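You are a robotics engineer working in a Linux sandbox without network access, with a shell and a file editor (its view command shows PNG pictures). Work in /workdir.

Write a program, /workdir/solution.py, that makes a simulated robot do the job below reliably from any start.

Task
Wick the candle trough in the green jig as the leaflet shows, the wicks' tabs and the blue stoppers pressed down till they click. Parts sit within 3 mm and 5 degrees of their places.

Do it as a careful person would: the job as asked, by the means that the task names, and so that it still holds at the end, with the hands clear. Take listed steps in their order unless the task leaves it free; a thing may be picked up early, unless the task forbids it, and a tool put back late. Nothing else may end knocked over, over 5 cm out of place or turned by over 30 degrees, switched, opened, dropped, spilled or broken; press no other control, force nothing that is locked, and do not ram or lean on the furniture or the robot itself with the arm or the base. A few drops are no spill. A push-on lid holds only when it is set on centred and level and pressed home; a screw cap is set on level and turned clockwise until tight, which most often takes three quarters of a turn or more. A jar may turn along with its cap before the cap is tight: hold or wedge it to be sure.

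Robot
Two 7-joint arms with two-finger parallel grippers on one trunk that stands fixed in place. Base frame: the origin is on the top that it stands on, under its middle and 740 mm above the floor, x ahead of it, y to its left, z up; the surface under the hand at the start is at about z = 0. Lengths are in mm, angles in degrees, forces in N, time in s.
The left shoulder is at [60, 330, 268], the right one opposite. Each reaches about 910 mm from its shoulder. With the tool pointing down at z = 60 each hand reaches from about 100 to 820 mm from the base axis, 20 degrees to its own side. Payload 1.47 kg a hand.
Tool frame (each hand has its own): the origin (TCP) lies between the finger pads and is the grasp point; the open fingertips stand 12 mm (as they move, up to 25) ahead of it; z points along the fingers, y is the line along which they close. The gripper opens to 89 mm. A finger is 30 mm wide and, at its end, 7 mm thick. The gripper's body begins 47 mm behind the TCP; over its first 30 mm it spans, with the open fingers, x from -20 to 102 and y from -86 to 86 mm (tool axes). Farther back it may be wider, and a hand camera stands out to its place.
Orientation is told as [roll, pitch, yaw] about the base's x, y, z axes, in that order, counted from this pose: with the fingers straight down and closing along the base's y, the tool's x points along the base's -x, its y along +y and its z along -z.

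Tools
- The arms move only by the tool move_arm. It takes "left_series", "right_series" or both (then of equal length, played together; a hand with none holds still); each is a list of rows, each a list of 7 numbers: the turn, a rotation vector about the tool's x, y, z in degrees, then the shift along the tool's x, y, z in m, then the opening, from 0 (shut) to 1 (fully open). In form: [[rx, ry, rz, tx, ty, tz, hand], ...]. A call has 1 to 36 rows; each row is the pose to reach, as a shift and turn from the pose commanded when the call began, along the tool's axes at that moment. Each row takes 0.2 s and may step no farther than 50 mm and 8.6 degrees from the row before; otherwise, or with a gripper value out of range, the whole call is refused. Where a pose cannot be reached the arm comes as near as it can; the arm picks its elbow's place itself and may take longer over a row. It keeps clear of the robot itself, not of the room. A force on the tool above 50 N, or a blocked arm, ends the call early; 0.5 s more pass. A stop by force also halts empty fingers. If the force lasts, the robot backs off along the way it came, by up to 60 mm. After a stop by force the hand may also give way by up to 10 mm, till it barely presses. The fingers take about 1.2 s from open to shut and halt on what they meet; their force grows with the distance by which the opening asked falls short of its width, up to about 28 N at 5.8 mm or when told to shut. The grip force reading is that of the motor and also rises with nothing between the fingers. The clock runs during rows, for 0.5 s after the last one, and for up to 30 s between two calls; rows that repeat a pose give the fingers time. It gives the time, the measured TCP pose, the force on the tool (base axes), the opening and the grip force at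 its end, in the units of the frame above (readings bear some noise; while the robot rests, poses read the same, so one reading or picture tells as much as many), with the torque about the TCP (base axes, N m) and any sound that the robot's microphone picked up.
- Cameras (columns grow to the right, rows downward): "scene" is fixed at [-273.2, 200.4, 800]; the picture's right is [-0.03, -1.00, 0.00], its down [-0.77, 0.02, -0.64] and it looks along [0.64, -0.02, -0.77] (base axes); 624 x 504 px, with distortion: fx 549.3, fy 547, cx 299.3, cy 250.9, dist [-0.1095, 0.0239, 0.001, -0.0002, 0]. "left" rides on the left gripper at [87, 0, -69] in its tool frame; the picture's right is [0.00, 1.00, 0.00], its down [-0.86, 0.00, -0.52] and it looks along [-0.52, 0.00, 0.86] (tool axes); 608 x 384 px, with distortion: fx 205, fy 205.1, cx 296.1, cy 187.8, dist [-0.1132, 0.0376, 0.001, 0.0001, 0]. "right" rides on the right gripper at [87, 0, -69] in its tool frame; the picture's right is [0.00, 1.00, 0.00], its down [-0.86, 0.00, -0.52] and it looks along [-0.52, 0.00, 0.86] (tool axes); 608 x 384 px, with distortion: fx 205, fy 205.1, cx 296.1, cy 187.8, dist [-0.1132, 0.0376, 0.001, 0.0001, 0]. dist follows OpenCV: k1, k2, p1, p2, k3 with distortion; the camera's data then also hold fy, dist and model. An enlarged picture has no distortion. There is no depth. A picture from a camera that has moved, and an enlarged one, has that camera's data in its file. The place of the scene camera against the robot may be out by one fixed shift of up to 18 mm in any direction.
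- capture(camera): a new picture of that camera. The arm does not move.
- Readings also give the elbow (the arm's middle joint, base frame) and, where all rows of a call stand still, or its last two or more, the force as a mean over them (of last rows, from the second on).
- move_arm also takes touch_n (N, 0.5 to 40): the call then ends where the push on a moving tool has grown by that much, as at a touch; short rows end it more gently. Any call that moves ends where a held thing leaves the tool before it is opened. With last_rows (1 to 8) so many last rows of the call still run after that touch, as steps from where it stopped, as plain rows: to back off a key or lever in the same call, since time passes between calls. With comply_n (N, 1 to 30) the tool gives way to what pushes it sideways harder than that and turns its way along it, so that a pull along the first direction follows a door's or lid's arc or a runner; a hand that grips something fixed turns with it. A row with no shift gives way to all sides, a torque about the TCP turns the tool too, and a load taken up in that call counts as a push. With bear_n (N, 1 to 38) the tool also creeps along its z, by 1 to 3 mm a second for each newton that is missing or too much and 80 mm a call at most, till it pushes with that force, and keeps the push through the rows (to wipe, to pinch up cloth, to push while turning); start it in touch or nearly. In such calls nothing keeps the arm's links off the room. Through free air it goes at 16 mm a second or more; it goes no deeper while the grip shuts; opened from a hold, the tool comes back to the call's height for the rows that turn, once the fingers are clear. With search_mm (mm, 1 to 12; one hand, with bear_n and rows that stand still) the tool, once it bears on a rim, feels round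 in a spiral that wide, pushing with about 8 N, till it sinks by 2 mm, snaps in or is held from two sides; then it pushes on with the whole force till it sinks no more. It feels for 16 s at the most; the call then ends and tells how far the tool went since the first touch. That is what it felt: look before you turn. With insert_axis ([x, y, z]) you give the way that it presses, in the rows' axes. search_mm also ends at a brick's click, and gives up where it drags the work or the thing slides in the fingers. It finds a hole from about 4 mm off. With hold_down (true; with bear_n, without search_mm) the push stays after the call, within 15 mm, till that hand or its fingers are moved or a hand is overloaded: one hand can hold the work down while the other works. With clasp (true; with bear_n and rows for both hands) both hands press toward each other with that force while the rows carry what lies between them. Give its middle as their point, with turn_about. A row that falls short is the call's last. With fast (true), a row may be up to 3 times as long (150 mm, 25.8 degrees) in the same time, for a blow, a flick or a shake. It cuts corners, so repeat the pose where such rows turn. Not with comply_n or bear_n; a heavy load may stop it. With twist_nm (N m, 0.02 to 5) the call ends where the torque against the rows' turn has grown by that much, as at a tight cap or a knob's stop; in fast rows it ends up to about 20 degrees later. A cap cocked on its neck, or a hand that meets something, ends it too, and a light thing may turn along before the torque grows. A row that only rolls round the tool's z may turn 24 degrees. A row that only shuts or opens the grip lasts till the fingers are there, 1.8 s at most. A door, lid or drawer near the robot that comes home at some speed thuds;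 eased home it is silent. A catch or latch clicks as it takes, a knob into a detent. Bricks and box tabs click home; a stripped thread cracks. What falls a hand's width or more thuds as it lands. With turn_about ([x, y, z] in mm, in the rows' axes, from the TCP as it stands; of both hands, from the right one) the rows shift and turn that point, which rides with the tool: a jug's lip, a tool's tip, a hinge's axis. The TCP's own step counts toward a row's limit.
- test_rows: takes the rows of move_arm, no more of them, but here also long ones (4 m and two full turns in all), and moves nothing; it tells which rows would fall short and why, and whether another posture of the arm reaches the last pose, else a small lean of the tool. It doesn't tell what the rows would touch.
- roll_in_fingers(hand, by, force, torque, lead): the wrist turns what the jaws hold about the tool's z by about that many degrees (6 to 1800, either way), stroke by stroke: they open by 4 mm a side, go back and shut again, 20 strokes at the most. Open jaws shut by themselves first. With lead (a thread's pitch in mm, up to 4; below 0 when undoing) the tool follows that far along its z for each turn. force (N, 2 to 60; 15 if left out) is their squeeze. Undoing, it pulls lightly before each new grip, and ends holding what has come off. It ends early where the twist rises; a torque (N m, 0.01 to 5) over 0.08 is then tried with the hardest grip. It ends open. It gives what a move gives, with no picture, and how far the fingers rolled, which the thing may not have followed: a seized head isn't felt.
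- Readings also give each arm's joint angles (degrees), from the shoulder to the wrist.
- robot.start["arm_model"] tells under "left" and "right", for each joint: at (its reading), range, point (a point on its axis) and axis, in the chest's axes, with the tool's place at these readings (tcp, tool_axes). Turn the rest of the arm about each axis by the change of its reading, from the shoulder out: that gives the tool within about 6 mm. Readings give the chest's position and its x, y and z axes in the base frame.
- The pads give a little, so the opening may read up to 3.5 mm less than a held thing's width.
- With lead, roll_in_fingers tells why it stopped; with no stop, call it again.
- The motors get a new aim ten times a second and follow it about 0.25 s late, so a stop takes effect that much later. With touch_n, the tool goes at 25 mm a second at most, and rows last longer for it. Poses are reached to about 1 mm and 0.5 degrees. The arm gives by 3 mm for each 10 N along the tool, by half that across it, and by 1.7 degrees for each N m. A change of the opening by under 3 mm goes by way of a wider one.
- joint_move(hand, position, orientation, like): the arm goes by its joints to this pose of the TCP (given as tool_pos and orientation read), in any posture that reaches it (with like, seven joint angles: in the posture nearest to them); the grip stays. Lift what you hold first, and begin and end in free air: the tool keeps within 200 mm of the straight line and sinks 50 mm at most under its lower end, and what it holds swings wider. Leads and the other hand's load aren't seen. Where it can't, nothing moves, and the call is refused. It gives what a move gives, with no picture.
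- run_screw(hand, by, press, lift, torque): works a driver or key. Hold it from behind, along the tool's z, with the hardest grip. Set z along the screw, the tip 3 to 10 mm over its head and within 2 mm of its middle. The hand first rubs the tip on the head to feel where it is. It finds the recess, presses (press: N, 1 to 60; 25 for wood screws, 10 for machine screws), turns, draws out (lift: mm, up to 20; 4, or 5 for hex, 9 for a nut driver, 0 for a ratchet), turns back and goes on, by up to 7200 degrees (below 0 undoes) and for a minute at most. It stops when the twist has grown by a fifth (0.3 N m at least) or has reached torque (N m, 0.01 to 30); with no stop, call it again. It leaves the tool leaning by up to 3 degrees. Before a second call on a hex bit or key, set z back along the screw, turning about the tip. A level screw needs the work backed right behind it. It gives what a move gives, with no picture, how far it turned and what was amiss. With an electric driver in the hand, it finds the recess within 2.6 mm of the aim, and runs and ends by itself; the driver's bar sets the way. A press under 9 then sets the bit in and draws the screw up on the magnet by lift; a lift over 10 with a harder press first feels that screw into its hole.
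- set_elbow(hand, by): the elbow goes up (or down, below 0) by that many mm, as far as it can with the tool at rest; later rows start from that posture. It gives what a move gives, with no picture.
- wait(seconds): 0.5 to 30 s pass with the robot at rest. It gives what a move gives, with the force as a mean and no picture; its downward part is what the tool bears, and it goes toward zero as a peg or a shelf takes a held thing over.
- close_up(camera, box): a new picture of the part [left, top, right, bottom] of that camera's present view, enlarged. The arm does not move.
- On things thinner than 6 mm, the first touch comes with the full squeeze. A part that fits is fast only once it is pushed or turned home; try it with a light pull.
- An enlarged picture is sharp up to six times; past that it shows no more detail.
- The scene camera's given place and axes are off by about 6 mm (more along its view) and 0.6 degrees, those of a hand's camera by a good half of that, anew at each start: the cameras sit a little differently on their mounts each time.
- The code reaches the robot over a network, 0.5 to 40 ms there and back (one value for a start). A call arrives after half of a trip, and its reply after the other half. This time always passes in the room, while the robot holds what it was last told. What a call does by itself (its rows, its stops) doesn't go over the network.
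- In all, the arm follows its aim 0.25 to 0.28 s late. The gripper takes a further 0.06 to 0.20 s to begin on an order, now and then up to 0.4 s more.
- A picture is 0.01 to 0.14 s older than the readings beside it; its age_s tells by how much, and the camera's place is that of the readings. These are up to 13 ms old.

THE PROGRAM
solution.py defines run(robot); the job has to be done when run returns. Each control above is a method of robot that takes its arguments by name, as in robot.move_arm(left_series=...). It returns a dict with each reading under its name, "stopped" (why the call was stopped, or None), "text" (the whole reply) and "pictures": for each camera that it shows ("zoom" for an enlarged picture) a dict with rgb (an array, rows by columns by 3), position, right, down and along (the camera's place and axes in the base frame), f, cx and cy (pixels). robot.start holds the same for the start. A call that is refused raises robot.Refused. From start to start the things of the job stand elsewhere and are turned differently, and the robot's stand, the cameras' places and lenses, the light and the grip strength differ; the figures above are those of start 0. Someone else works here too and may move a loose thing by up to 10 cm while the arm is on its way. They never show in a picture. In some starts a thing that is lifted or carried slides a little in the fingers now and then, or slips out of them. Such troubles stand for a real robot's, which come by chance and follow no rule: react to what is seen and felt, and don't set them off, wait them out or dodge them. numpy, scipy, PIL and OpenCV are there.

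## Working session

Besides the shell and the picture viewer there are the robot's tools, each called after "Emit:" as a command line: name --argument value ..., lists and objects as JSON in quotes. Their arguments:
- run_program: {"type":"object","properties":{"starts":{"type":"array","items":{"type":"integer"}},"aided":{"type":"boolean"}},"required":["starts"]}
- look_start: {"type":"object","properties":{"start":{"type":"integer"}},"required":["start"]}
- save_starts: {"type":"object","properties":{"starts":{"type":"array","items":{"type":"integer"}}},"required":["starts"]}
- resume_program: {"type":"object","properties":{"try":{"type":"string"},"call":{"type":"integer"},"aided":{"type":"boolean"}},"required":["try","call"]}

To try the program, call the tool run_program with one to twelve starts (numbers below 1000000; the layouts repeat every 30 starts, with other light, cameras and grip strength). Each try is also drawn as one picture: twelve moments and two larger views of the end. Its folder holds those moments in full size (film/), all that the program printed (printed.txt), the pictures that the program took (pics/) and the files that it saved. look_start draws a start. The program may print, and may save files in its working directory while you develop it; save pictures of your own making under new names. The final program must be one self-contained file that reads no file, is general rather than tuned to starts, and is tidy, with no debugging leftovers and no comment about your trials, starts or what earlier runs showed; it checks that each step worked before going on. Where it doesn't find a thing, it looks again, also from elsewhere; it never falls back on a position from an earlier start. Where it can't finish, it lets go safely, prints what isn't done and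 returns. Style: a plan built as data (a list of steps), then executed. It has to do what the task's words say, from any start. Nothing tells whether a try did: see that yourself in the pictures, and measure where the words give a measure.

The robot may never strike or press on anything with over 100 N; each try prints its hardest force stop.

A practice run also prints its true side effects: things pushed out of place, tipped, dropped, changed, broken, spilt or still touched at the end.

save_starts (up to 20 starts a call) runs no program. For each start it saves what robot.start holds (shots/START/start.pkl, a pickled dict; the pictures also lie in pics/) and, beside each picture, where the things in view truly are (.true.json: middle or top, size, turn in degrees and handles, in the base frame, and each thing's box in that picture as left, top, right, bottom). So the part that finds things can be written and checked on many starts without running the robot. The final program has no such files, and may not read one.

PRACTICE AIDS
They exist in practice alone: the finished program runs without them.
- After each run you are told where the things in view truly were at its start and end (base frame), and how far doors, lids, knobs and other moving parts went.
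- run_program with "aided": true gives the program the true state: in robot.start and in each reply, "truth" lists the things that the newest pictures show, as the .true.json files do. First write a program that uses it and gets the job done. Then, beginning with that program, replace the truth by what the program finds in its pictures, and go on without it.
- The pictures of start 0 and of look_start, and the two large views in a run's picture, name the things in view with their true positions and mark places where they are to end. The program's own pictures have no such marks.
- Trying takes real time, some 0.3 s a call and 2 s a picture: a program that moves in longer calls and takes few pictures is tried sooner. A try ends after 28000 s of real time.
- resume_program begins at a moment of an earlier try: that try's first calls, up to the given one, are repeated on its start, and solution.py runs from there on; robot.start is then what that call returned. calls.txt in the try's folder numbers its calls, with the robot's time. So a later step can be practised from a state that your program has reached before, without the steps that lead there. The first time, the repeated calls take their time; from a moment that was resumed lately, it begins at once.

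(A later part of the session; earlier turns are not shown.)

Emit:
run_program --starts '[5,3]' --aided true

```text
start 5: the program ran to its end; ended at 428 s after 353 calls; force stops 0; side effects: none; picture: runs/019_start5/film.png
truly, at the start (base frame, mm): candle trough middle [606.0, 388.0, 23.0], turned -150.0 degrees; centring bar middle [354.0, 448.0, 16.0], turned -136.0 degrees; trough wick middle [255.0, 25.0, 51.0], turned -124.0 degrees; wick stopper middle [148.0, 216.0, 18.0], turned -112.0 degrees; trough wick middle [231.0, -12.0, 51.0], turned -124.0 degrees; wick stopper middle [130.0, 175.0, 18.0], turned -112.0 degrees; trough wick middle [206.0, -50.0, 51.0], turned -124.0 degrees; wick stopper middle [112.0, 134.0, 18.0], turned -112.0 degrees; leaflet middle [610.0, 29.0, 133.0], turned -132.0 degrees; bar rest middle [345.0, 458.0, 6.0], turned -136.0 degrees; wick holder middle [231.0, -12.0, 7.0], turned -124.0 degrees; stopper holder middle [130.0, 175.0, 7.0], turned -114.0 degrees
truly, at the end (base frame, mm): candle trough middle [327.0, 202.0, 35.0], turned -135.0 degrees; centring bar middle [327.0, 203.0, 62.0], turned -135.0 degrees; trough wick middle [366.0, 241.0, 62.0], turned -75.0 degrees; wick stopper middle [366.0, 241.0, 70.0], turned -137.0 degrees; trough wick middle [327.0, 202.0, 62.0], turned -75.0 degrees; wick stopper middle [327.0, 203.0, 70.0], turned -156.0 degrees; trough wick middle [288.0, 163.0, 62.0], turned -106.0 degrees; wick stopper middle [288.0, 164.0, 70.0], turned -91.0 degrees; stopper holder middle [130.0, 175.0, 7.0], turned -114.0 degrees; wick holder middle [230.0, -12.0, 7.0], turned -123.0 degrees; bar rest middle [345.0, 458.0, 6.0], turned -136.0 degrees; leaflet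 middle [610.0, 29.0, 133.0], turned -132.0 degrees
STEP trough left 0
gap -0.00137515866697413
[]
trough in jig [ 0.59 -0.37 12.  ]
STEP wick left 0
['snap']
STEP wick left 0
['snap']
STEP wick left 0
SLID
['snap']
trough in jig [-0.91 -0.26 12.  ]
tip in jig [-54.65  -0.18 108.17]
tip in jig [ -0.26  -0.19 107.69]
tip in jig [ 54.24  -0.31 107.33]
STEP bar left 0
gap 2.6737163205396257
TROUBLE the bar does not go down
gap 1.5361419448476283
[]
trough in jig [-0.88 -0.34 12.  ]
bar in jig [ 0.01  0.02 58.74]
tip in jig [-52.85  -0.61 107.2 ]
tip in jig [  0.    -0.4  107.82]
tip in jig [ 54.1   -0.62 107.39]
STEP stopper left 15
['pop', 'snap']
STEP stopper right 0
blocked at 108.05872480371096
['pop', 'snap']
STEP stopper right 0
['pop', 'snap']
trough in jig [-0.41  0.85 12.  ]
bar in jig [-0.33  0.04 58.22]
tip in jig [-55.47  -0.13 106.81]
tip in jig [ -0.63   0.04 105.58]
tip in jig [ 54.52  -0.08 105.74]
stopper in jig [-55.32   0.03  65.97]
stopper in jig [-0.24 -0.05 65.64]
stopper in jig [54.94 -0.04 65.43]
real time 373

start 3: the program ran to its end; ended at 432 s after 298 calls; force stops 0; side effects: wk trough is still touched; picture: runs/019_start3/film.png
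truly, at the start (base frame, mm): candle trough middle [620.0, 303.0, 23.0], turned -112.0 degrees; centring bar middle [472.0, 490.0, 16.0], turned -144.0 degrees; trough wick middle [184.0, 15.0, 51.0], turned -136.0 degrees; wick stopper middle [163.0, 131.0, 18.0], turned -155.0 degrees; trough wick middle [152.0, -17.0, 51.0], turned -136.0 degrees; wick stopper middle [121.0, 113.0, 18.0], turned -155.0 degrees; trough wick middle [120.0, -48.0, 51.0], turned -136.0 degrees; wick stopper middle [80.0, 96.0, 18.0], turned -155.0 degrees; leaflet middle [459.0, -23.0, 133.0], turned -122.0 degrees; wick holder middle [152.0, -17.0, 7.0], turned -136.0 degrees; stopper holder middle [121.0, 113.0, 7.0], turned -157.0 degrees; bar rest middle [464.0, 500.0, 6.0], turned -144.0 degrees
truly, at the end (base frame, mm): candle trough middle [328.0, 202.0, 174.0], turned -135.0 degrees; centring bar middle [472.0, 490.0, 16.0], turned -144.0 degrees; trough wick middle [184.0, 15.0, 51.0], turned -136.0 degrees; wick stopper middle [163.0, 131.0, 18.0], turned -155.0 degrees; trough wick middle [152.0, -17.0, 51.0], turned -136.0 degrees; wick stopper middle [121.0, 113.0, 18.0], turned -155.0 degrees; trough wick middle [120.0, -48.0, 51.0], turned -136.0 degrees; wick stopper middle [80.0, 96.0, 18.0], turned -155.0 degrees; leaflet middle [459.0, -23.0, 133.0], turned -122.0 degrees; stopper holder middle [121.0, 113.0, 7.0], turned -157.0 degrees; wick holder middle [152.0, -17.0, 7.0], turned -136.0 degrees; bar rest middle [464.0, 500.0, 6.0], turned -144.0 degrees
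STEP trough left 0
blocked at 52.71694537996777
blocked at 22.098969855359215
blocked at 21.189872957425997
blocked at 33.93703053311968
blocked at 28.313551979139888
blocked at 33.76207064352912
TROUBLE the trough does not go in
blocked at 52.75731440973219
blocked at 51.7862594285872
blocked at 52.701450086272786
blocked at 53.264181410342694
blocked at 28.44884409544968
blocked at 23.633794659814008
TROUBLE the trough does not go in
blocked at 22.529057951950747
blocked at 49.67755639098225
blocked at 52.96929784952165
blocked at 53.20505736736018
blocked at 51.00261704462631
blocked at 20.28510281883569
TROUBLE the trough does not go in
blocked at 50.79314979718744
blocked at 29.40649002969692
SLID
blocked at 51.99054907377659
blocked at 30.567942493513208
blocked at 32.29067980980734
blocked at 26.4964497756718
TROUBLE the trough does not go in
real time 376
```

```bash
cd /workdir; ls; ls runs | tail -5; wc -l parts/*.py dev/*.py; cat parts/p8_skills.py
```

```text
build.sh
dev
mont.py
parts
pics
runs
shots
solution.py
start0
v
016_start5
017_start5
018_start5
019_start3
019_start5
    73 parts/p1_geometry.py
    94 parts/p2_views.py
    90 parts/p3_search.py
   161 parts/p4_fit.py
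   205 parts/p5_chain.py
   153 parts/p6_hand.py
   191 parts/p7_cell.py
   281 parts/p8_skills.py
   109 dev/base.py
    14 dev/cam.py
    18 dev/conv.py
    16 dev/data.py
    58 dev/debug.py
    13 dev/e1.py
    22 dev/e2.py
    27 dev/e3.py
    16 dev/e4.py
    19 dev/e5.py
    19 dev/e6.py
    21 dev/e7.py
     4 dev/ed.py
    61 dev/full.py
    17 dev/lib.py
    20 dev/m1.py
    15 dev/m2.py
    22 dev/m3.py
    12 dev/mini.py
    19 dev/ov.py
    35 dev/perview.py
    16 dev/rect.py
    16 dev/t_cost.py
    28 dev/t_fit.py
    20 dev/t_ov.py
    33 dev/t_plan.py
    25 dev/t_search.py
    26 dev/top.py
    57 dev/woodcal.py
  2026 total


# ---------------------------------------------------------------- taking and setting

TILTS = (0, -15, 15, -30, 30)
LIFT = 115.0  # a part is taken from this far above
CLEAR = 128.0  # the height of a part's foot at which it passes over the wicks
STEADY = (0.3, 0.7, 0.3, 0.2, 0.3, 0.2)  # how well a part's pose in the fingers is known, about the tool's axes
SLIDING = (4, 0.7, 4, 0.3, 5, 0.3)  # and how it may slide between the flat pads
NUDGES = ((0, 0), (0, 0), (1.2, 0), (-1.2, 0), (0, 1), (0, -1))  # along the tool's x and y


def grasp(kind, yaw, tilt):
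    """The tool's pose on a part, in the part's frame; a tilted finger takes it nearer to its lower corner."""
    side = 1 if tilt >= 0 else -1
    corner = flat(side * 15 * (1 - min(abs(tilt), 45) / 45) ** 1.5, 0, kind.floor)
    return flat(yaw=yaw) @ corner @ pose(turn=(0, tilt, 0)) @ FINGERS_DOWN @ flat(side * 15, 0, -fingertip(kind.width))


def spins(kind):
    return np.linspace(0, 360, kind.turns, endpoint=False)


def track(tool, height):
    return [raised(tool, height), raised(tool, height / 2), tool]


def set_tracks(thing, seat, in_hand):
    """The tool's tracks down to each of the ways in which a part can sit in its seat."""
    return [track(seat @ flat(yaw=yaw) @ inv(in_hand), CLEAR - seat[2, 3]) for yaw in spins(thing.kind)]


def pick_tracks(cell, hand, thing, tilt):
    """The tool's tracks down to a part, and an added cost for those from which the camera would not see it."""
    tracks = [track(thing.place @ grasp(thing.kind, yaw, tilt), LIFT) for yaw in spins(thing.kind)]
    return tracks, np.where(cell.in_sight(hand, [poses[0] for poses in tracks], thing.place[:3, 3] + 8 * UP), 0, 60)


def choose(cell, thing, seat, barred):
    """The hand and the tilt that suit both taking a part and seating it."""
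    kind, best = thing.kind, (np.inf, None, None)
    for tilt, hand in itertools.product(TILTS, cell.hands):
        cost = 1.2 * abs(tilt) + 12 * (hand is not cell.active) + 12 * (not hand.eye.calibrated)
        cost += barred.get((hand.side, tilt), 0)
        if cost < best[0]:
            space, (tracks, extra) = cell.space(hand, alone=True), pick_tracks(cell, hand, thing, tilt)
            cost += (hand.chain.postures(np.array(tracks), hand_balls(kind.opening), space, None)[0] + extra).min()
        if cost < best[0]:
            tracks = set_tracks(thing, seat, inv(grasp(kind, 0, tilt)))
            cost += hand.chain.postures(np.array(tracks), hand_balls(kind.release), space, None)[0].min()
        if cost < best[0]:
            best = cost, hand, tilt
    if best[1] is None:
        raise Trouble(f"no hand can take the {thing.name} and seat it")
    return best[1:]


def measure(cell, thing, views, reach):
    """Updates the place of a loose part, and of its holder, from views; false if it is not there."""
    holder = thing.holder
    if holder:
        place, match = fit(holder.shape, holder.place, views, reach=reach, hiding=cell.hiding(thing.name))
        if match < 0.5:
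            return False
        cell.shift(holder, place)
    play, reach = ((1, 1, 0, 0, 0, 0), 2.5) if holder else (FLAT, reach)
    place, match = fit(thing.shape, thing.place, views, play, reach)
    if match > 0.45 and not (holder and thing.name == "wick"):
        thing.place = place
    return match > 0.45


def confirm(cell, hand, thing, reach):
    """Looks whether a loose part still is within reach (mm) of where it was."""
    view = hand.look(np.vstack([each.surroundings(reach) for each in (thing, thing.holder) if each]))
    before = thing.place
    if not measure(cell, thing, [view], reach) or apart(before, thing.place) > 1.5 * reach:
        thing.state = "lost"
        raise Trouble(f"the {thing.name} is not where it was")


def search(cell, hand, thing):
    """Looks for a lost part from more and more sides."""
    last, views = thing.place[:3, 3] * (1, 1, 0), []
    target = thing.holder or thing
    for count, turn in enumerate((0, 120, 240, 60)):
        yaws = yaw_of(hand.aim @ FINGERS_DOWN) + turn + np.array([0, -30, 30])
        if cell.visit(hand, last, 300 + 20 * count, yaws):
            views.append(hand.look())
            near = cell.bench_top(0) & (norm(GRID - last[:2], axis=2) < 160 + 100 * count)
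            pattern = PATTERNS[target.name.split()[-1]]
            for _, place in Survey(views, cell.hiding("leaflet")).find(pattern, near, 2):
                thing.state = "loose"
                cell.shift(target, raised(place, target.place[2, 3]))
                if measure(cell, thing, views, 12):
                    return
                thing.state = "lost"
    raise Trouble(f"the {thing.name} is nowhere to be seen")


def pick(cell, hand, thing, tilt):
    """Takes a loose part, looking at it all the way down, and lifts it."""
    kind = thing.kind
    hand.grip(kind.opening)
    tracks, extra = pick_tracks(cell, hand, thing, tilt)
    hold = inv(thing.place) @ tracks[hand.reach(tracks, extra)][-1]
    confirm(cell, hand, thing, 16)
    hand.glide(raised(thing.place @ hold, kind.height - kind.floor + 12))
    confirm(cell, hand, thing, 4)
    if hand.glide(thing.place @ hold, touch=4):
        raise Trouble(f"the fingers met something on the way to the {thing.name}")
    confirm(cell, hand, thing, 3)
    thing.in_hand = inv(hand.tool) @ thing.place
    thing.in_hand[1, 3] = 0
    hand.grip(0)
    if abs(hand.width - kind.width + 0.5) > 1.2 + kind.width / 10:
        raise Trouble(f"the fingers did not close on the {thing.name}")
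    hand.load, thing.state, thing.holder = thing, "held", None
    hand.glide(raised(hand.aim, 100))


def check_hold(hand):
    """Looks how the part lies in the fingers now; returns the picture."""
    thing = hand.load
    thing.place = hand.tool @ thing.in_hand
    view = hand.look(np.vstack([thing.surroundings(6), thing.place[:3, 3] - 30 * UP]))
    steady, kept = fit(thing.shape, thing.place, [view], STEADY, 2, pivot=hand.tool)
    slid, match = fit(thing.shape, thing.place, [view], SLIDING, 10, pivot=hand.tool)
    if max(kept, match) > 0.45:
        far = norm(moved(slid, thing.corners(0)) - moved(steady, thing.corners(0)), axis=1).max() > 2.5
        thing.place = slid if match > kept + (-0.05 if far else 0.1) else steady
        if thing.place is slid: print("SLID")
        thing.in_hand = inv(hand.tool) @ thing.place
    return view


def aim_at(hand, seat):
    """The tool's pose that puts the held part into its seat; a stopper is lined up with the tip of its wick."""
    thing, view = hand.load, check_hold(hand)
    if thing.name == "stopper":
        tip, match = fit(SHAPES["tip"], raised(seat, WICK_TOP - BAR_TOP), [view], (2, 2, 0, 0, 0, 0), 2.5, thing.bodies())
        seat = raised(tip, BAR_TOP - WICK_TOP) if match > 0.45 else seat
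    return seat @ inv(thing.in_hand)


def feel_through(hand, goal, gates):
    """Sinks towards goal, slowly at these heights over it; returns goal less the arm's sag, or None if blocked."""
    for gate in gates:
        sags, aim = [], goal
        for height in (6.5, 5, 3.5, 2):
            if hand.glide(raised(aim, gate + height), 1 if sags else 25, touch=3):
                return None
            sags.append((hand.tool - hand.aim)[:2, 3])
            aim = flat(*-np.mean(sags, 0)) @ goal
        if hand.glide(raised(aim, max(gate - 9, 3)), 1, touch=2.5):
            return None
    return aim


def press(hand, goal, force):
    """Pushes towards goal and past it, bit by bit, till it snaps or takes that force; true if it snapped."""
    start, felt = hand.aim[2, 3] - goal[2, 3], hand.force[2]
    for height in np.arange(start - 1.5, -12, -1.5):
        if hand.heard[-1:] == ["snap"] or hand.force[2] - felt > force:
            break
        hand.glide(raised(goal, height), 1, give=True)
    return hand.heard[-1:] == ["snap"]


def let_go(hand):
    thing, hand.load = hand.load, None
    thing.place, thing.state = hand.tool @ thing.in_hand, "seated"
    hand.grip(thing.kind.release)


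def set_down(hand, goal):
    """Sets the held part down till it bears."""
    hand.glide(raised(goal, -6), 1, touch=6)
    print("gap", hand.tool[2, 3] - goal[2, 3])
    if hand.tool[2, 3] - goal[2, 3] > 2:
        raise Trouble(f"the {hand.load.name} does not go down")
    let_go(hand)


def snap_in(hand, goal):
    """Presses the held wick's tab into its ring."""
    if not press(hand, goal, 10):
        raise Trouble("the wick's tab did not click")
    let_go(hand)


def push_home(hand, goal):
    """Lets the stopper slide down its wick, then presses on it with a finger on each side of the wick."""
    middle = (goal @ hand.load.in_hand)[:3, 3]
    let_go(hand)
    hand.glide(raised(hand.aim, 4))
    hand.grip(7)
    goal = goal.copy()
    goal[:3, 3] = middle + 13 * UP - fingertip(7) * goal[:3, 2]
    hand.glide(raised(goal, 8), touch=4)
    if not press(hand, goal, 25):
        raise Trouble("the stopper did not click")
    hand.glide(raised(hand.aim, 6), 2)
    hand.grip(20)


def seat_part(cell, hand, step, seat):
    """Carries the held part over its seat, lowers it and presses it home."""
    thing = hand.load
    tracks = set_tracks(thing, seat, thing.in_hand)
    seat = seat @ flat(yaw=spins(thing.kind)[hand.reach(tracks, balls=hand_balls(thing.kind.release))])
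    hover, hand.heard = hand.aim, []
    for nudge in NUDGES:
        goal = aim_at(hand, seat)
        goal = flat(*moved(flat(yaw=yaw_of(goal)), (*nudge, 0))) @ goal
        aim = feel_through(hand, goal, [gate - seat[2, 3] for gate in step.gates])
        if aim is not None or hand.heard[-1:] == ["snap"]:
            break
        print("blocked at", (hand.tool @ thing.in_hand)[2, 3])
        hand.glide(raised(hand.aim, hover[2, 3] - hand.aim[2, 3]))
    else:
        raise Trouble(f"the {thing.name} does not go in")
    step.finish(hand, goal if aim is None else aim)
    print(hand.heard)
    thing.place = seat
    hand.glide(raised(hand.aim, hover[2, 3] - hand.aim[2, 3]))


def inspect(cell, hand):
    jig, views = cell.one("jig"), []
    for turn in (45, 135):
        if cell.visit(hand, jig.place[:3, 3] + 60 * UP, 230, yaw_of(jig.place) + turn + np.array([0, 180, 20, 200, -20, 160])):
            views.append(hand.look(moved(jig.place, box((-120, 120), (-30, 30), (12, 110)))))
    trough = cell.one("trough")
    trough.place, match = fit(trough.shape, trough.place, views, reach=4, hiding=cell.hiding("bar", "jig")[1:] if 0 else [moved(jig.place, p) for p in POSTS + GUIDES] + cell.hiding("bar"))
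    print("trough in jig", (inv(jig.place) @ trough.place)[:3, 3])
    for bar in cell.all("bar", "seated"):
        place, match = fit(bar.shape, bar.place, views, (3, 3, 3, 1, 1, 1), 4)
        print("bar in jig", (inv(jig.place) @ place)[:3, 3])
    for wick in cell.all("wick", "seated"):
        place, match = fit(SHAPES["tip"], raised(wick.place, WICK_LENGTH), views, (2, 2, 2, 0, 0, 0), 2.5)
        print("tip in jig", (inv(jig.place) @ place)[:3, 3])
    for thing in cell.all("stopper", "seated"):
        place, match = fit(thing.shape[:1], thing.place, views, (3, 3, 3, 0, 0, 0), 4)
        print("stopper in jig", (inv(jig.place) @ place)[:3, 3])


Step = namedtuple("Step", "part base x z gates finish")
PLAN = [
    Step("trough", "jig", 0, PLATE_TOP, (68, 22), set_down),
    *(Step("wick", "trough", x, RING_FLOOR - PLATE_TOP, (21.5,), snap_in) for x in SEATS),
    Step("bar", "jig", 0, POCKET_FLOOR, (108, 68), set_down),
    *(Step("stopper", "trough", x, BAR_TOP - PLATE_TOP, (112.5,), push_home) for x in SEATS),
]


def run(robot):
    cell = Cell(robot)
    cell.survey()
    for step in PLAN:
        thing = cell.all(step.part, "loose")[0]
        for attempt in range(4):
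            try:
                if thing.state == "lost":
                    search(cell, hand, thing)
                if thing.state == "loose":
                    hand, tilt = choose(cell, thing, cell.one(step.base).place @ flat(step.x, 0, step.z), {})
                    print("STEP", step.part, hand.side, tilt)
                    cell.use(hand)
                    pick(cell, hand, thing, tilt)
                seat_part(cell, hand, step, cell.one(step.base).place @ flat(step.x, 0, step.z))
                break
            except Trouble as trouble:
                print("TROUBLE", trouble)
                if not hand.load:
                    hand.grip(thing.kind.opening)
                hand.glide(raised(hand.aim, max(0, 200 - hand.aim[2, 3])))
        else:
            return
        if step.x >= 0 and step is not PLAN[2] and step is not PLAN[6]:
            inspect(cell, hand)
```

```bash
cd /workdir; cat parts/p1_geometry.py parts/p6_hand.py; cat dev/debug.py
```

```text
"""Wick the candle trough: trough into the jig, three wicks, centring bar, three stoppers.

Lengths are in mm and angles in degrees. A pose is a 4 x 4 matrix in the base frame.
"""
import itertools
import re
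from collections import namedtuple

import cv2
import numpy as np
from scipy.sparse.csgraph import dijkstra
from scipy.spatial.transform import Rotation

# ---------------------------------------------------------------- geometry

UP = np.array([0.0, 0.0, 1.0])
FINGERS_DOWN = np.diag([-1.0, 1.0, -1.0, 1.0])
inv = np.linalg.inv
norm = np.linalg.norm


class Trouble(Exception):
    """A step did not go as planned; it may be worth another try."""


def pose(shift=(0, 0, 0), turn=(0, 0, 0)):
    """The pose with this shift and this rotation vector."""
    matrix = np.eye(4)
    matrix[:3, :3] = Rotation.from_rotvec(turn, degrees=True).as_matrix()
    matrix[:3, 3] = shift
    return matrix


def flat(x=0.0, y=0.0, z=0.0, yaw=0.0):
    return pose((x, y, z), (0, 0, yaw))


def raised(matrix, by):
    return flat(z=by) @ matrix


def moved(matrix, points):
    return np.asarray(points, float) @ matrix[:3, :3].T + matrix[:3, 3]


def turn_of(matrix):
    return Rotation.from_matrix(matrix[..., :3, :3]).as_rotvec(degrees=True)


def yaw_of(matrix):
    return np.degrees(np.arctan2(matrix[1, 0], matrix[0, 0]))


def lean_of(matrix):
    return np.degrees(np.arccos(np.clip(matrix[2, 2], -1, 1)))


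def apart(a, b):
    return norm(a[:3, 3] - b[:3, 3])


def ramp(value, low, high):
    return np.clip((value - low) / (high - low), 0, 1)


def box(xs, ys, zs):
    """The corners of a box."""
    return np.array(list(itertools.product(xs, ys, zs)), float)


def ring(radius, z, x=0.0):
    angle = np.linspace(0, 2 * np.pi, 48, endpoint=False)
    return np.column_stack([x + radius * np.cos(angle), radius * np.sin(angle), np.full(48, z)])


# ---------------------------------------------------------------- one hand

FULL_OPENING = 89.0
BALL = np.vstack([ring(np.cos(a), np.sin(a))[::4] for a in np.radians([-70, -35, 0, 35, 70])])


class Slipped(Trouble):
    """The held thing has left the fingers."""


class Hand:
    """Moves one arm, keeps track of its commanded pose and takes its pictures."""

    def __init__(self, cell, side):
        self.cell, self.robot, self.side = cell, cell.robot, side
        self.chain = Chain(self.robot.start, side)
        self.note(self.robot.start)
        self.aim, self.opening, self.load, self.heard = self.tool, FULL_OPENING, None, []
        picture = self.robot.start["pictures"][side]
        camera = pose(picture["position"])
        camera[:3, :3] = Rotation.from_matrix(np.transpose([picture[k] for k in ("right", "down", "along")])).as_matrix()
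        self.eye, self.mount = Eye(), inv(self.tool) @ camera
        self.lens = View(picture, self.eye, camera)

    def note(self, reply):
        turn = Rotation.from_euler("xyz", reply[self.side + "_orientation"], degrees=True).as_rotvec(degrees=True)
        self.tool = pose(reply[self.side + "_tool_pos"], turn) @ FINGERS_DOWN
        self.joints = np.array(reply[self.side + "_joint angles"], float)
        self.width, self.force = reply[self.side + "_gripper_width"], np.array(reply[self.side + "_force"])

    def call(self, control, **arguments):
        """Runs one of the robot's controls and says why it stopped, if it did."""
        reply = control(**arguments)
        for hand in self.cell.hands:
            hand.note(reply)
        self.heard += re.findall("snap|pop", "".join(re.findall("^heard.*", reply["text"], re.MULTILINE)))
        if self.load and ("left the tool" in (reply["stopped"] or "") or self.width < self.load.kind.width / 2 - 0.2):
            self.aim = self.tool
            self.load.place, self.load.state = self.tool @ self.load.in_hand, "lost"
            name, self.load = self.load.name, None
            raise Slipped(f"the {name} left the fingers")
        return reply["stopped"]

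    def rows(self, goal, step):
        """Rows along the straight way to goal that ease into it."""
        change = inv(self.aim) @ goal
        length = max(norm(change[:3, 3]), 4 * norm(turn_of(change)), 1e-6)
        left, stride = [0.0], min(1.0, step)
        while left[-1] + stride < length:
            left.append(left[-1] + stride)
            stride = min(2 * stride, step)
        whole = np.r_[turn_of(change), change[:3, 3] / 1000]
        return [[*(whole * (1 - rest / length)).tolist(), self.opening / FULL_OPENING] for rest in left[::-1]]

    def glide(self, goal, step=25.0, touch=None, give=False):
        """Goes straight to goal by up to step mm a row; true if a push of touch N ended that early."""
        start = self.aim
        step = max(step, max(apart(start, goal), 4 * norm(turn_of(inv(start) @ goal))) / 30)
        options = {"touch_n": touch} if touch else {}
        stopped = self.call(self.robot.move_arm, **{self.side + "_series": self.rows(goal, step)}, **options)
        if stopped and "as was asked" in stopped:
            way, change = goal[:3, 3] - start[:3, 3], inv(start) @ goal
            share = np.clip((self.tool - start)[:3, 3] @ way / max(way @ way, 1e-6), 0, 1)
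            self.aim = start @ pose(share * change[:3, 3], share * turn_of(change))
            return True
        if stopped or apart(self.tool, goal) > (12 if touch or give else 6):
            self.aim = self.tool
            raise Trouble(f"the {self.side} hand did not get where it was sent ({stopped or 'out of reach'})")
        self.aim = goal
        return False

    def can_glide(self, *goals):
        """Whether the arm, as it stands, can go straight through these poses."""
        changes = [inv(self.aim) @ goal for goal in goals]
        rows = [[*turn_of(c).tolist(), *(c[:3, 3] / 1000).tolist(), self.opening / FULL_OPENING] for c in changes]
        return "fall short" not in " ".join(self.robot.test_rows(**{self.side + "_series": rows}))

    def grip(self, opening):
        self.opening = opening
        self.call(self.robot.move_arm, **{self.side + "_series": [[0, 0, 0, 0, 0, 0, opening / FULL_OPENING]]})

    def balls(self):
        """The balls of the hand and of what it holds."""
        balls = hand_balls(self.width)
        if self.load:
            own = np.array(self.load.kind.balls, float)
            balls = np.vstack([balls, np.column_stack([moved(self.load.in_hand, own[:, :3]), own[:, 3]])])
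        return balls

    def travel(self, joints):
        """Goes to a posture along a free way, in short hops so that the robot keeps to that way."""
        route = self.chain.route(self.joints, joints, self.balls(), self.cell.space(self))
        for start, end in zip(route, route[1:]):
            hops = 1 + int(max(abs(end - start)[:6].max() / 40, abs(end - start)[6] / 120))
            for posture in np.linspace(start, end, hops + 1)[1:]:
                goal = self.chain.forward(posture)[0]
                angles = Rotation.from_matrix((goal @ FINGERS_DOWN)[:3, :3]).as_euler("xyz", degrees=True)
                try:
                    stopped = self.call(self.robot.joint_move, hand=self.side, position=goal[:3, 3].tolist(),
                                        orientation=angles.tolist(), like=posture.tolist())
                except self.robot.Refused as refusal:
                    raise Trouble(f"the {self.side} arm's move was refused: {refusal}") from None
                self.aim = self.tool if stopped else goal
                if stopped:
                    raise Trouble(f"the {self.side} arm was stopped: {stopped}")

    def reach(self, tracks, extra=0.0, balls=None, usable=None):
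        """Goes to the start of the best of some tracks and returns its index."""
        balls = hand_balls(self.opening) if balls is None else balls
        cost, joints = self.chain.postures(np.array(tracks), balls, self.cell.space(self), self.joints)
        cost, reason = cost + extra, f"the {self.side} hand can't get there"
        for index in np.argsort(cost)[:5]:
            if np.isinf(cost[index]):
                break
            try:
                self.travel(joints[index, 0])
            except Slipped:
                raise
            except Trouble as trouble:
                reason = str(trouble)
                continue
            if len(tracks[index]) == 1 or self.can_glide(*tracks[index][1:]):
                return index
        raise Trouble(reason)

    def look(self, points=None):
        """A picture from where the hand is: enlarged round some points, or the whole view."""
        self.call(self.robot.wait, seconds=0.5)
        low, high = np.zeros(2), self.lens.size
        if points is not None:
            pixels = self.lens.project(points, self.tool @ self.mount @ self.eye.fix)[0]
            size = np.clip(np.ptp(pixels, axis=0) + 12, self.lens.size / 6, self.lens.size)
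            low = np.clip((pixels.min(0) + pixels.max(0) - size) / 2, 0, self.lens.size - size)
            high = low + size
        if ((high - low) / self.lens.size).max() > 0.6:
            picture = self.robot.capture(camera=self.side)["pictures"][self.side]
        else:
            box_ = [int(value) for value in (*low, *high)]
            picture = self.robot.close_up(camera=self.side, box=box_)["pictures"]["zoom"]
        return View(picture, self.eye, self.tool @ self.mount, self.robot_parts())

    def robot_parts(self):
        """The convex parts of the robot that may show in this hand's picture."""
        parts = [moved(self.tool, part) for part in finger_parts(self.width)]
        parts += [moved(inv(to_local), (box(*zip(-half, half))[:, None] + radius * BALL).reshape(-1, 3))
                  for to_local, half, radius in STAND]
        for hand in self.cell.hands:
            centres, radii = hand.chain.balls(hand.joints, hand_balls(hand.width))
            count = 13 if hand is self else len(radii)
            parts += [centre + radius * BALL for centre, radius in zip(centres[0, :count], radii)]
        return parts


# ======== development wrapper (not part of the solution)
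import time as _time, pickle as _pickle, traceback as _tb, builtins as _b
np.set_printoptions(suppress=True, precision=2, linewidth=200)
_log = open('log.txt', 'w'); _T0 = _time.time(); _N = [0, 0]; _TRUTH = [[]]
def _say(*a):
    _b.print('%4.0f' % (_time.time() - _T0), *a, file=_log, flush=True)
def print(*a):
    _b.print(*a); _say('##', *a)
def _show(T): return '%s y%.1f l%.1f' % (T[:3, 3], yaw_of(T), lean_of(T))
def _draw(view, shape, place, hiding=()):
    im = np.ascontiguousarray(np.clip(view.rgb, 0, 255).astype('u1')[:, :, ::-1])
    pts, nrm, found, st = find_edges(view, place, shape, view.sight(hiding), 0.6, False)
    if len(pts):
        px = view.project(moved(place, pts))[0]; e = abs(((px - found) * nrm).sum(1))
        for a, s, x in zip(px, st, e): cv2.circle(im, tuple((a * 16).astype(int).tolist()), 10, (0, 255, 0) if s > .2 and x < 1.5 else (0, 0, 255), -1, 16, 4)
    return im
_fit = fit
def fit(shape, guess, views, play=FLAT, reach=12.0, hiding=(), pivot=None, calibrate=False):
    place, match = _fit(shape, guess, views, play, reach, hiding, pivot, calibrate)
    name = ([k for k, v in SHAPES.items() if v is shape or v[0] is shape[0] or v[-1] is shape[0]] or ['other'])[0]
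    _N[1] += 1
    _pickle.dump(dict(name=name, shape=shape, guess=guess, views=[v.number for v in views], play=play, reach=reach, hiding=hiding, pivot=pivot, place=place, fix=[v.eye.fix for v in views]), open('f%03d.pkl' % _N[1], 'wb'))
    for k, v in enumerate(views[:6]): cv2.imwrite('f%03d_%d.jpg' % (_N[1], k), _draw(v, shape, place, hiding), [1, 88])
    ref = inv(pivot @ FINGERS_DOWN) if pivot is not None and pivot[2, 2] < 0 else np.eye(4)
    _say('  fit%03d' % _N[1], name, 'q%.2f' % match, _show(ref @ place), 'd', (ref @ place - ref @ guess)[:3, 3], ('CAL %s %s' % (views[0].eye.fix[:3, 3], turn_of(views[0].eye.fix)) if calibrate else ''))
    return place, match
_vinit = View.__init__
def _view_init(self, picture, eye, mount, robot_parts=()):
    _vinit(self, picture, eye, mount, robot_parts)
    _N[0] += 1; self.number = _N[0]
    _pickle.dump((dict(picture, mount=mount, rgb=cv2.imencode('.png', picture['rgb'])[1]), eye.cast, eye.fix, [np.asarray(p, 'f4') for p in robot_parts]), open('v%03d.pkl' % _N[0], 'wb'))
View.__init__ = _view_init
class _Spy:
    def __init__(s, robot): s._r = robot; s.start = robot.start; s.Refused = robot.Refused; s.n = 0
    def __getattr__(s, name):
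        def call(**kw):
            s.n += 1
            try: r = getattr(s._r, name)(**kw)
            except s.Refused as e:
                _say(s.n, name, 'REFUSED', e); raise
            if 'truth' in r: _TRUTH[0] = r['truth']
            if name in ('move_arm', 'joint_move'):
                h = kw.get('hand') or ('left' if 'left_series' in kw else 'right')
                extra = [l for l in r['text'].split('\n') if not l.startswith(('left_', 'right_', 'chest', 'time_s', 'left joints', 'right joints', 'stopped'))]
                _say(s.n, name[:5], h[0], 't%.0f' % r['time_s'], r[h + '_tool_pos'], np.round(r[h + '_orientation']).astype(int), 'F', r[h + '_force'], 'w', r[h + '_gripper_width'],
                     ('q %s dq %.0f' % (np.round(r[h + '_joint angles']).astype(int), abs(np.array(kw['like']) - r[h + '_joint angles']).max()) if 'like' in kw else 'n%d' % len(kw[h + '_series'])),
                     'touch %s' % kw['touch_n'] if 'touch_n' in kw else '', 'STOP ' + r['stopped'][:40] if r['stopped'] else '', ' '.join(extra)[:150])
            elif name == 'test_rows' and 'fall short' in ' '.join(r): _say(s.n, name, r['text'][:300])
            return r
        return call
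_run = run
def run(robot):
    try: _run(_Spy(robot))
    except Exception:
        print(_tb.format_exc()[-900:])
    print('real time %.0f' % (_time.time() - _T0))
```

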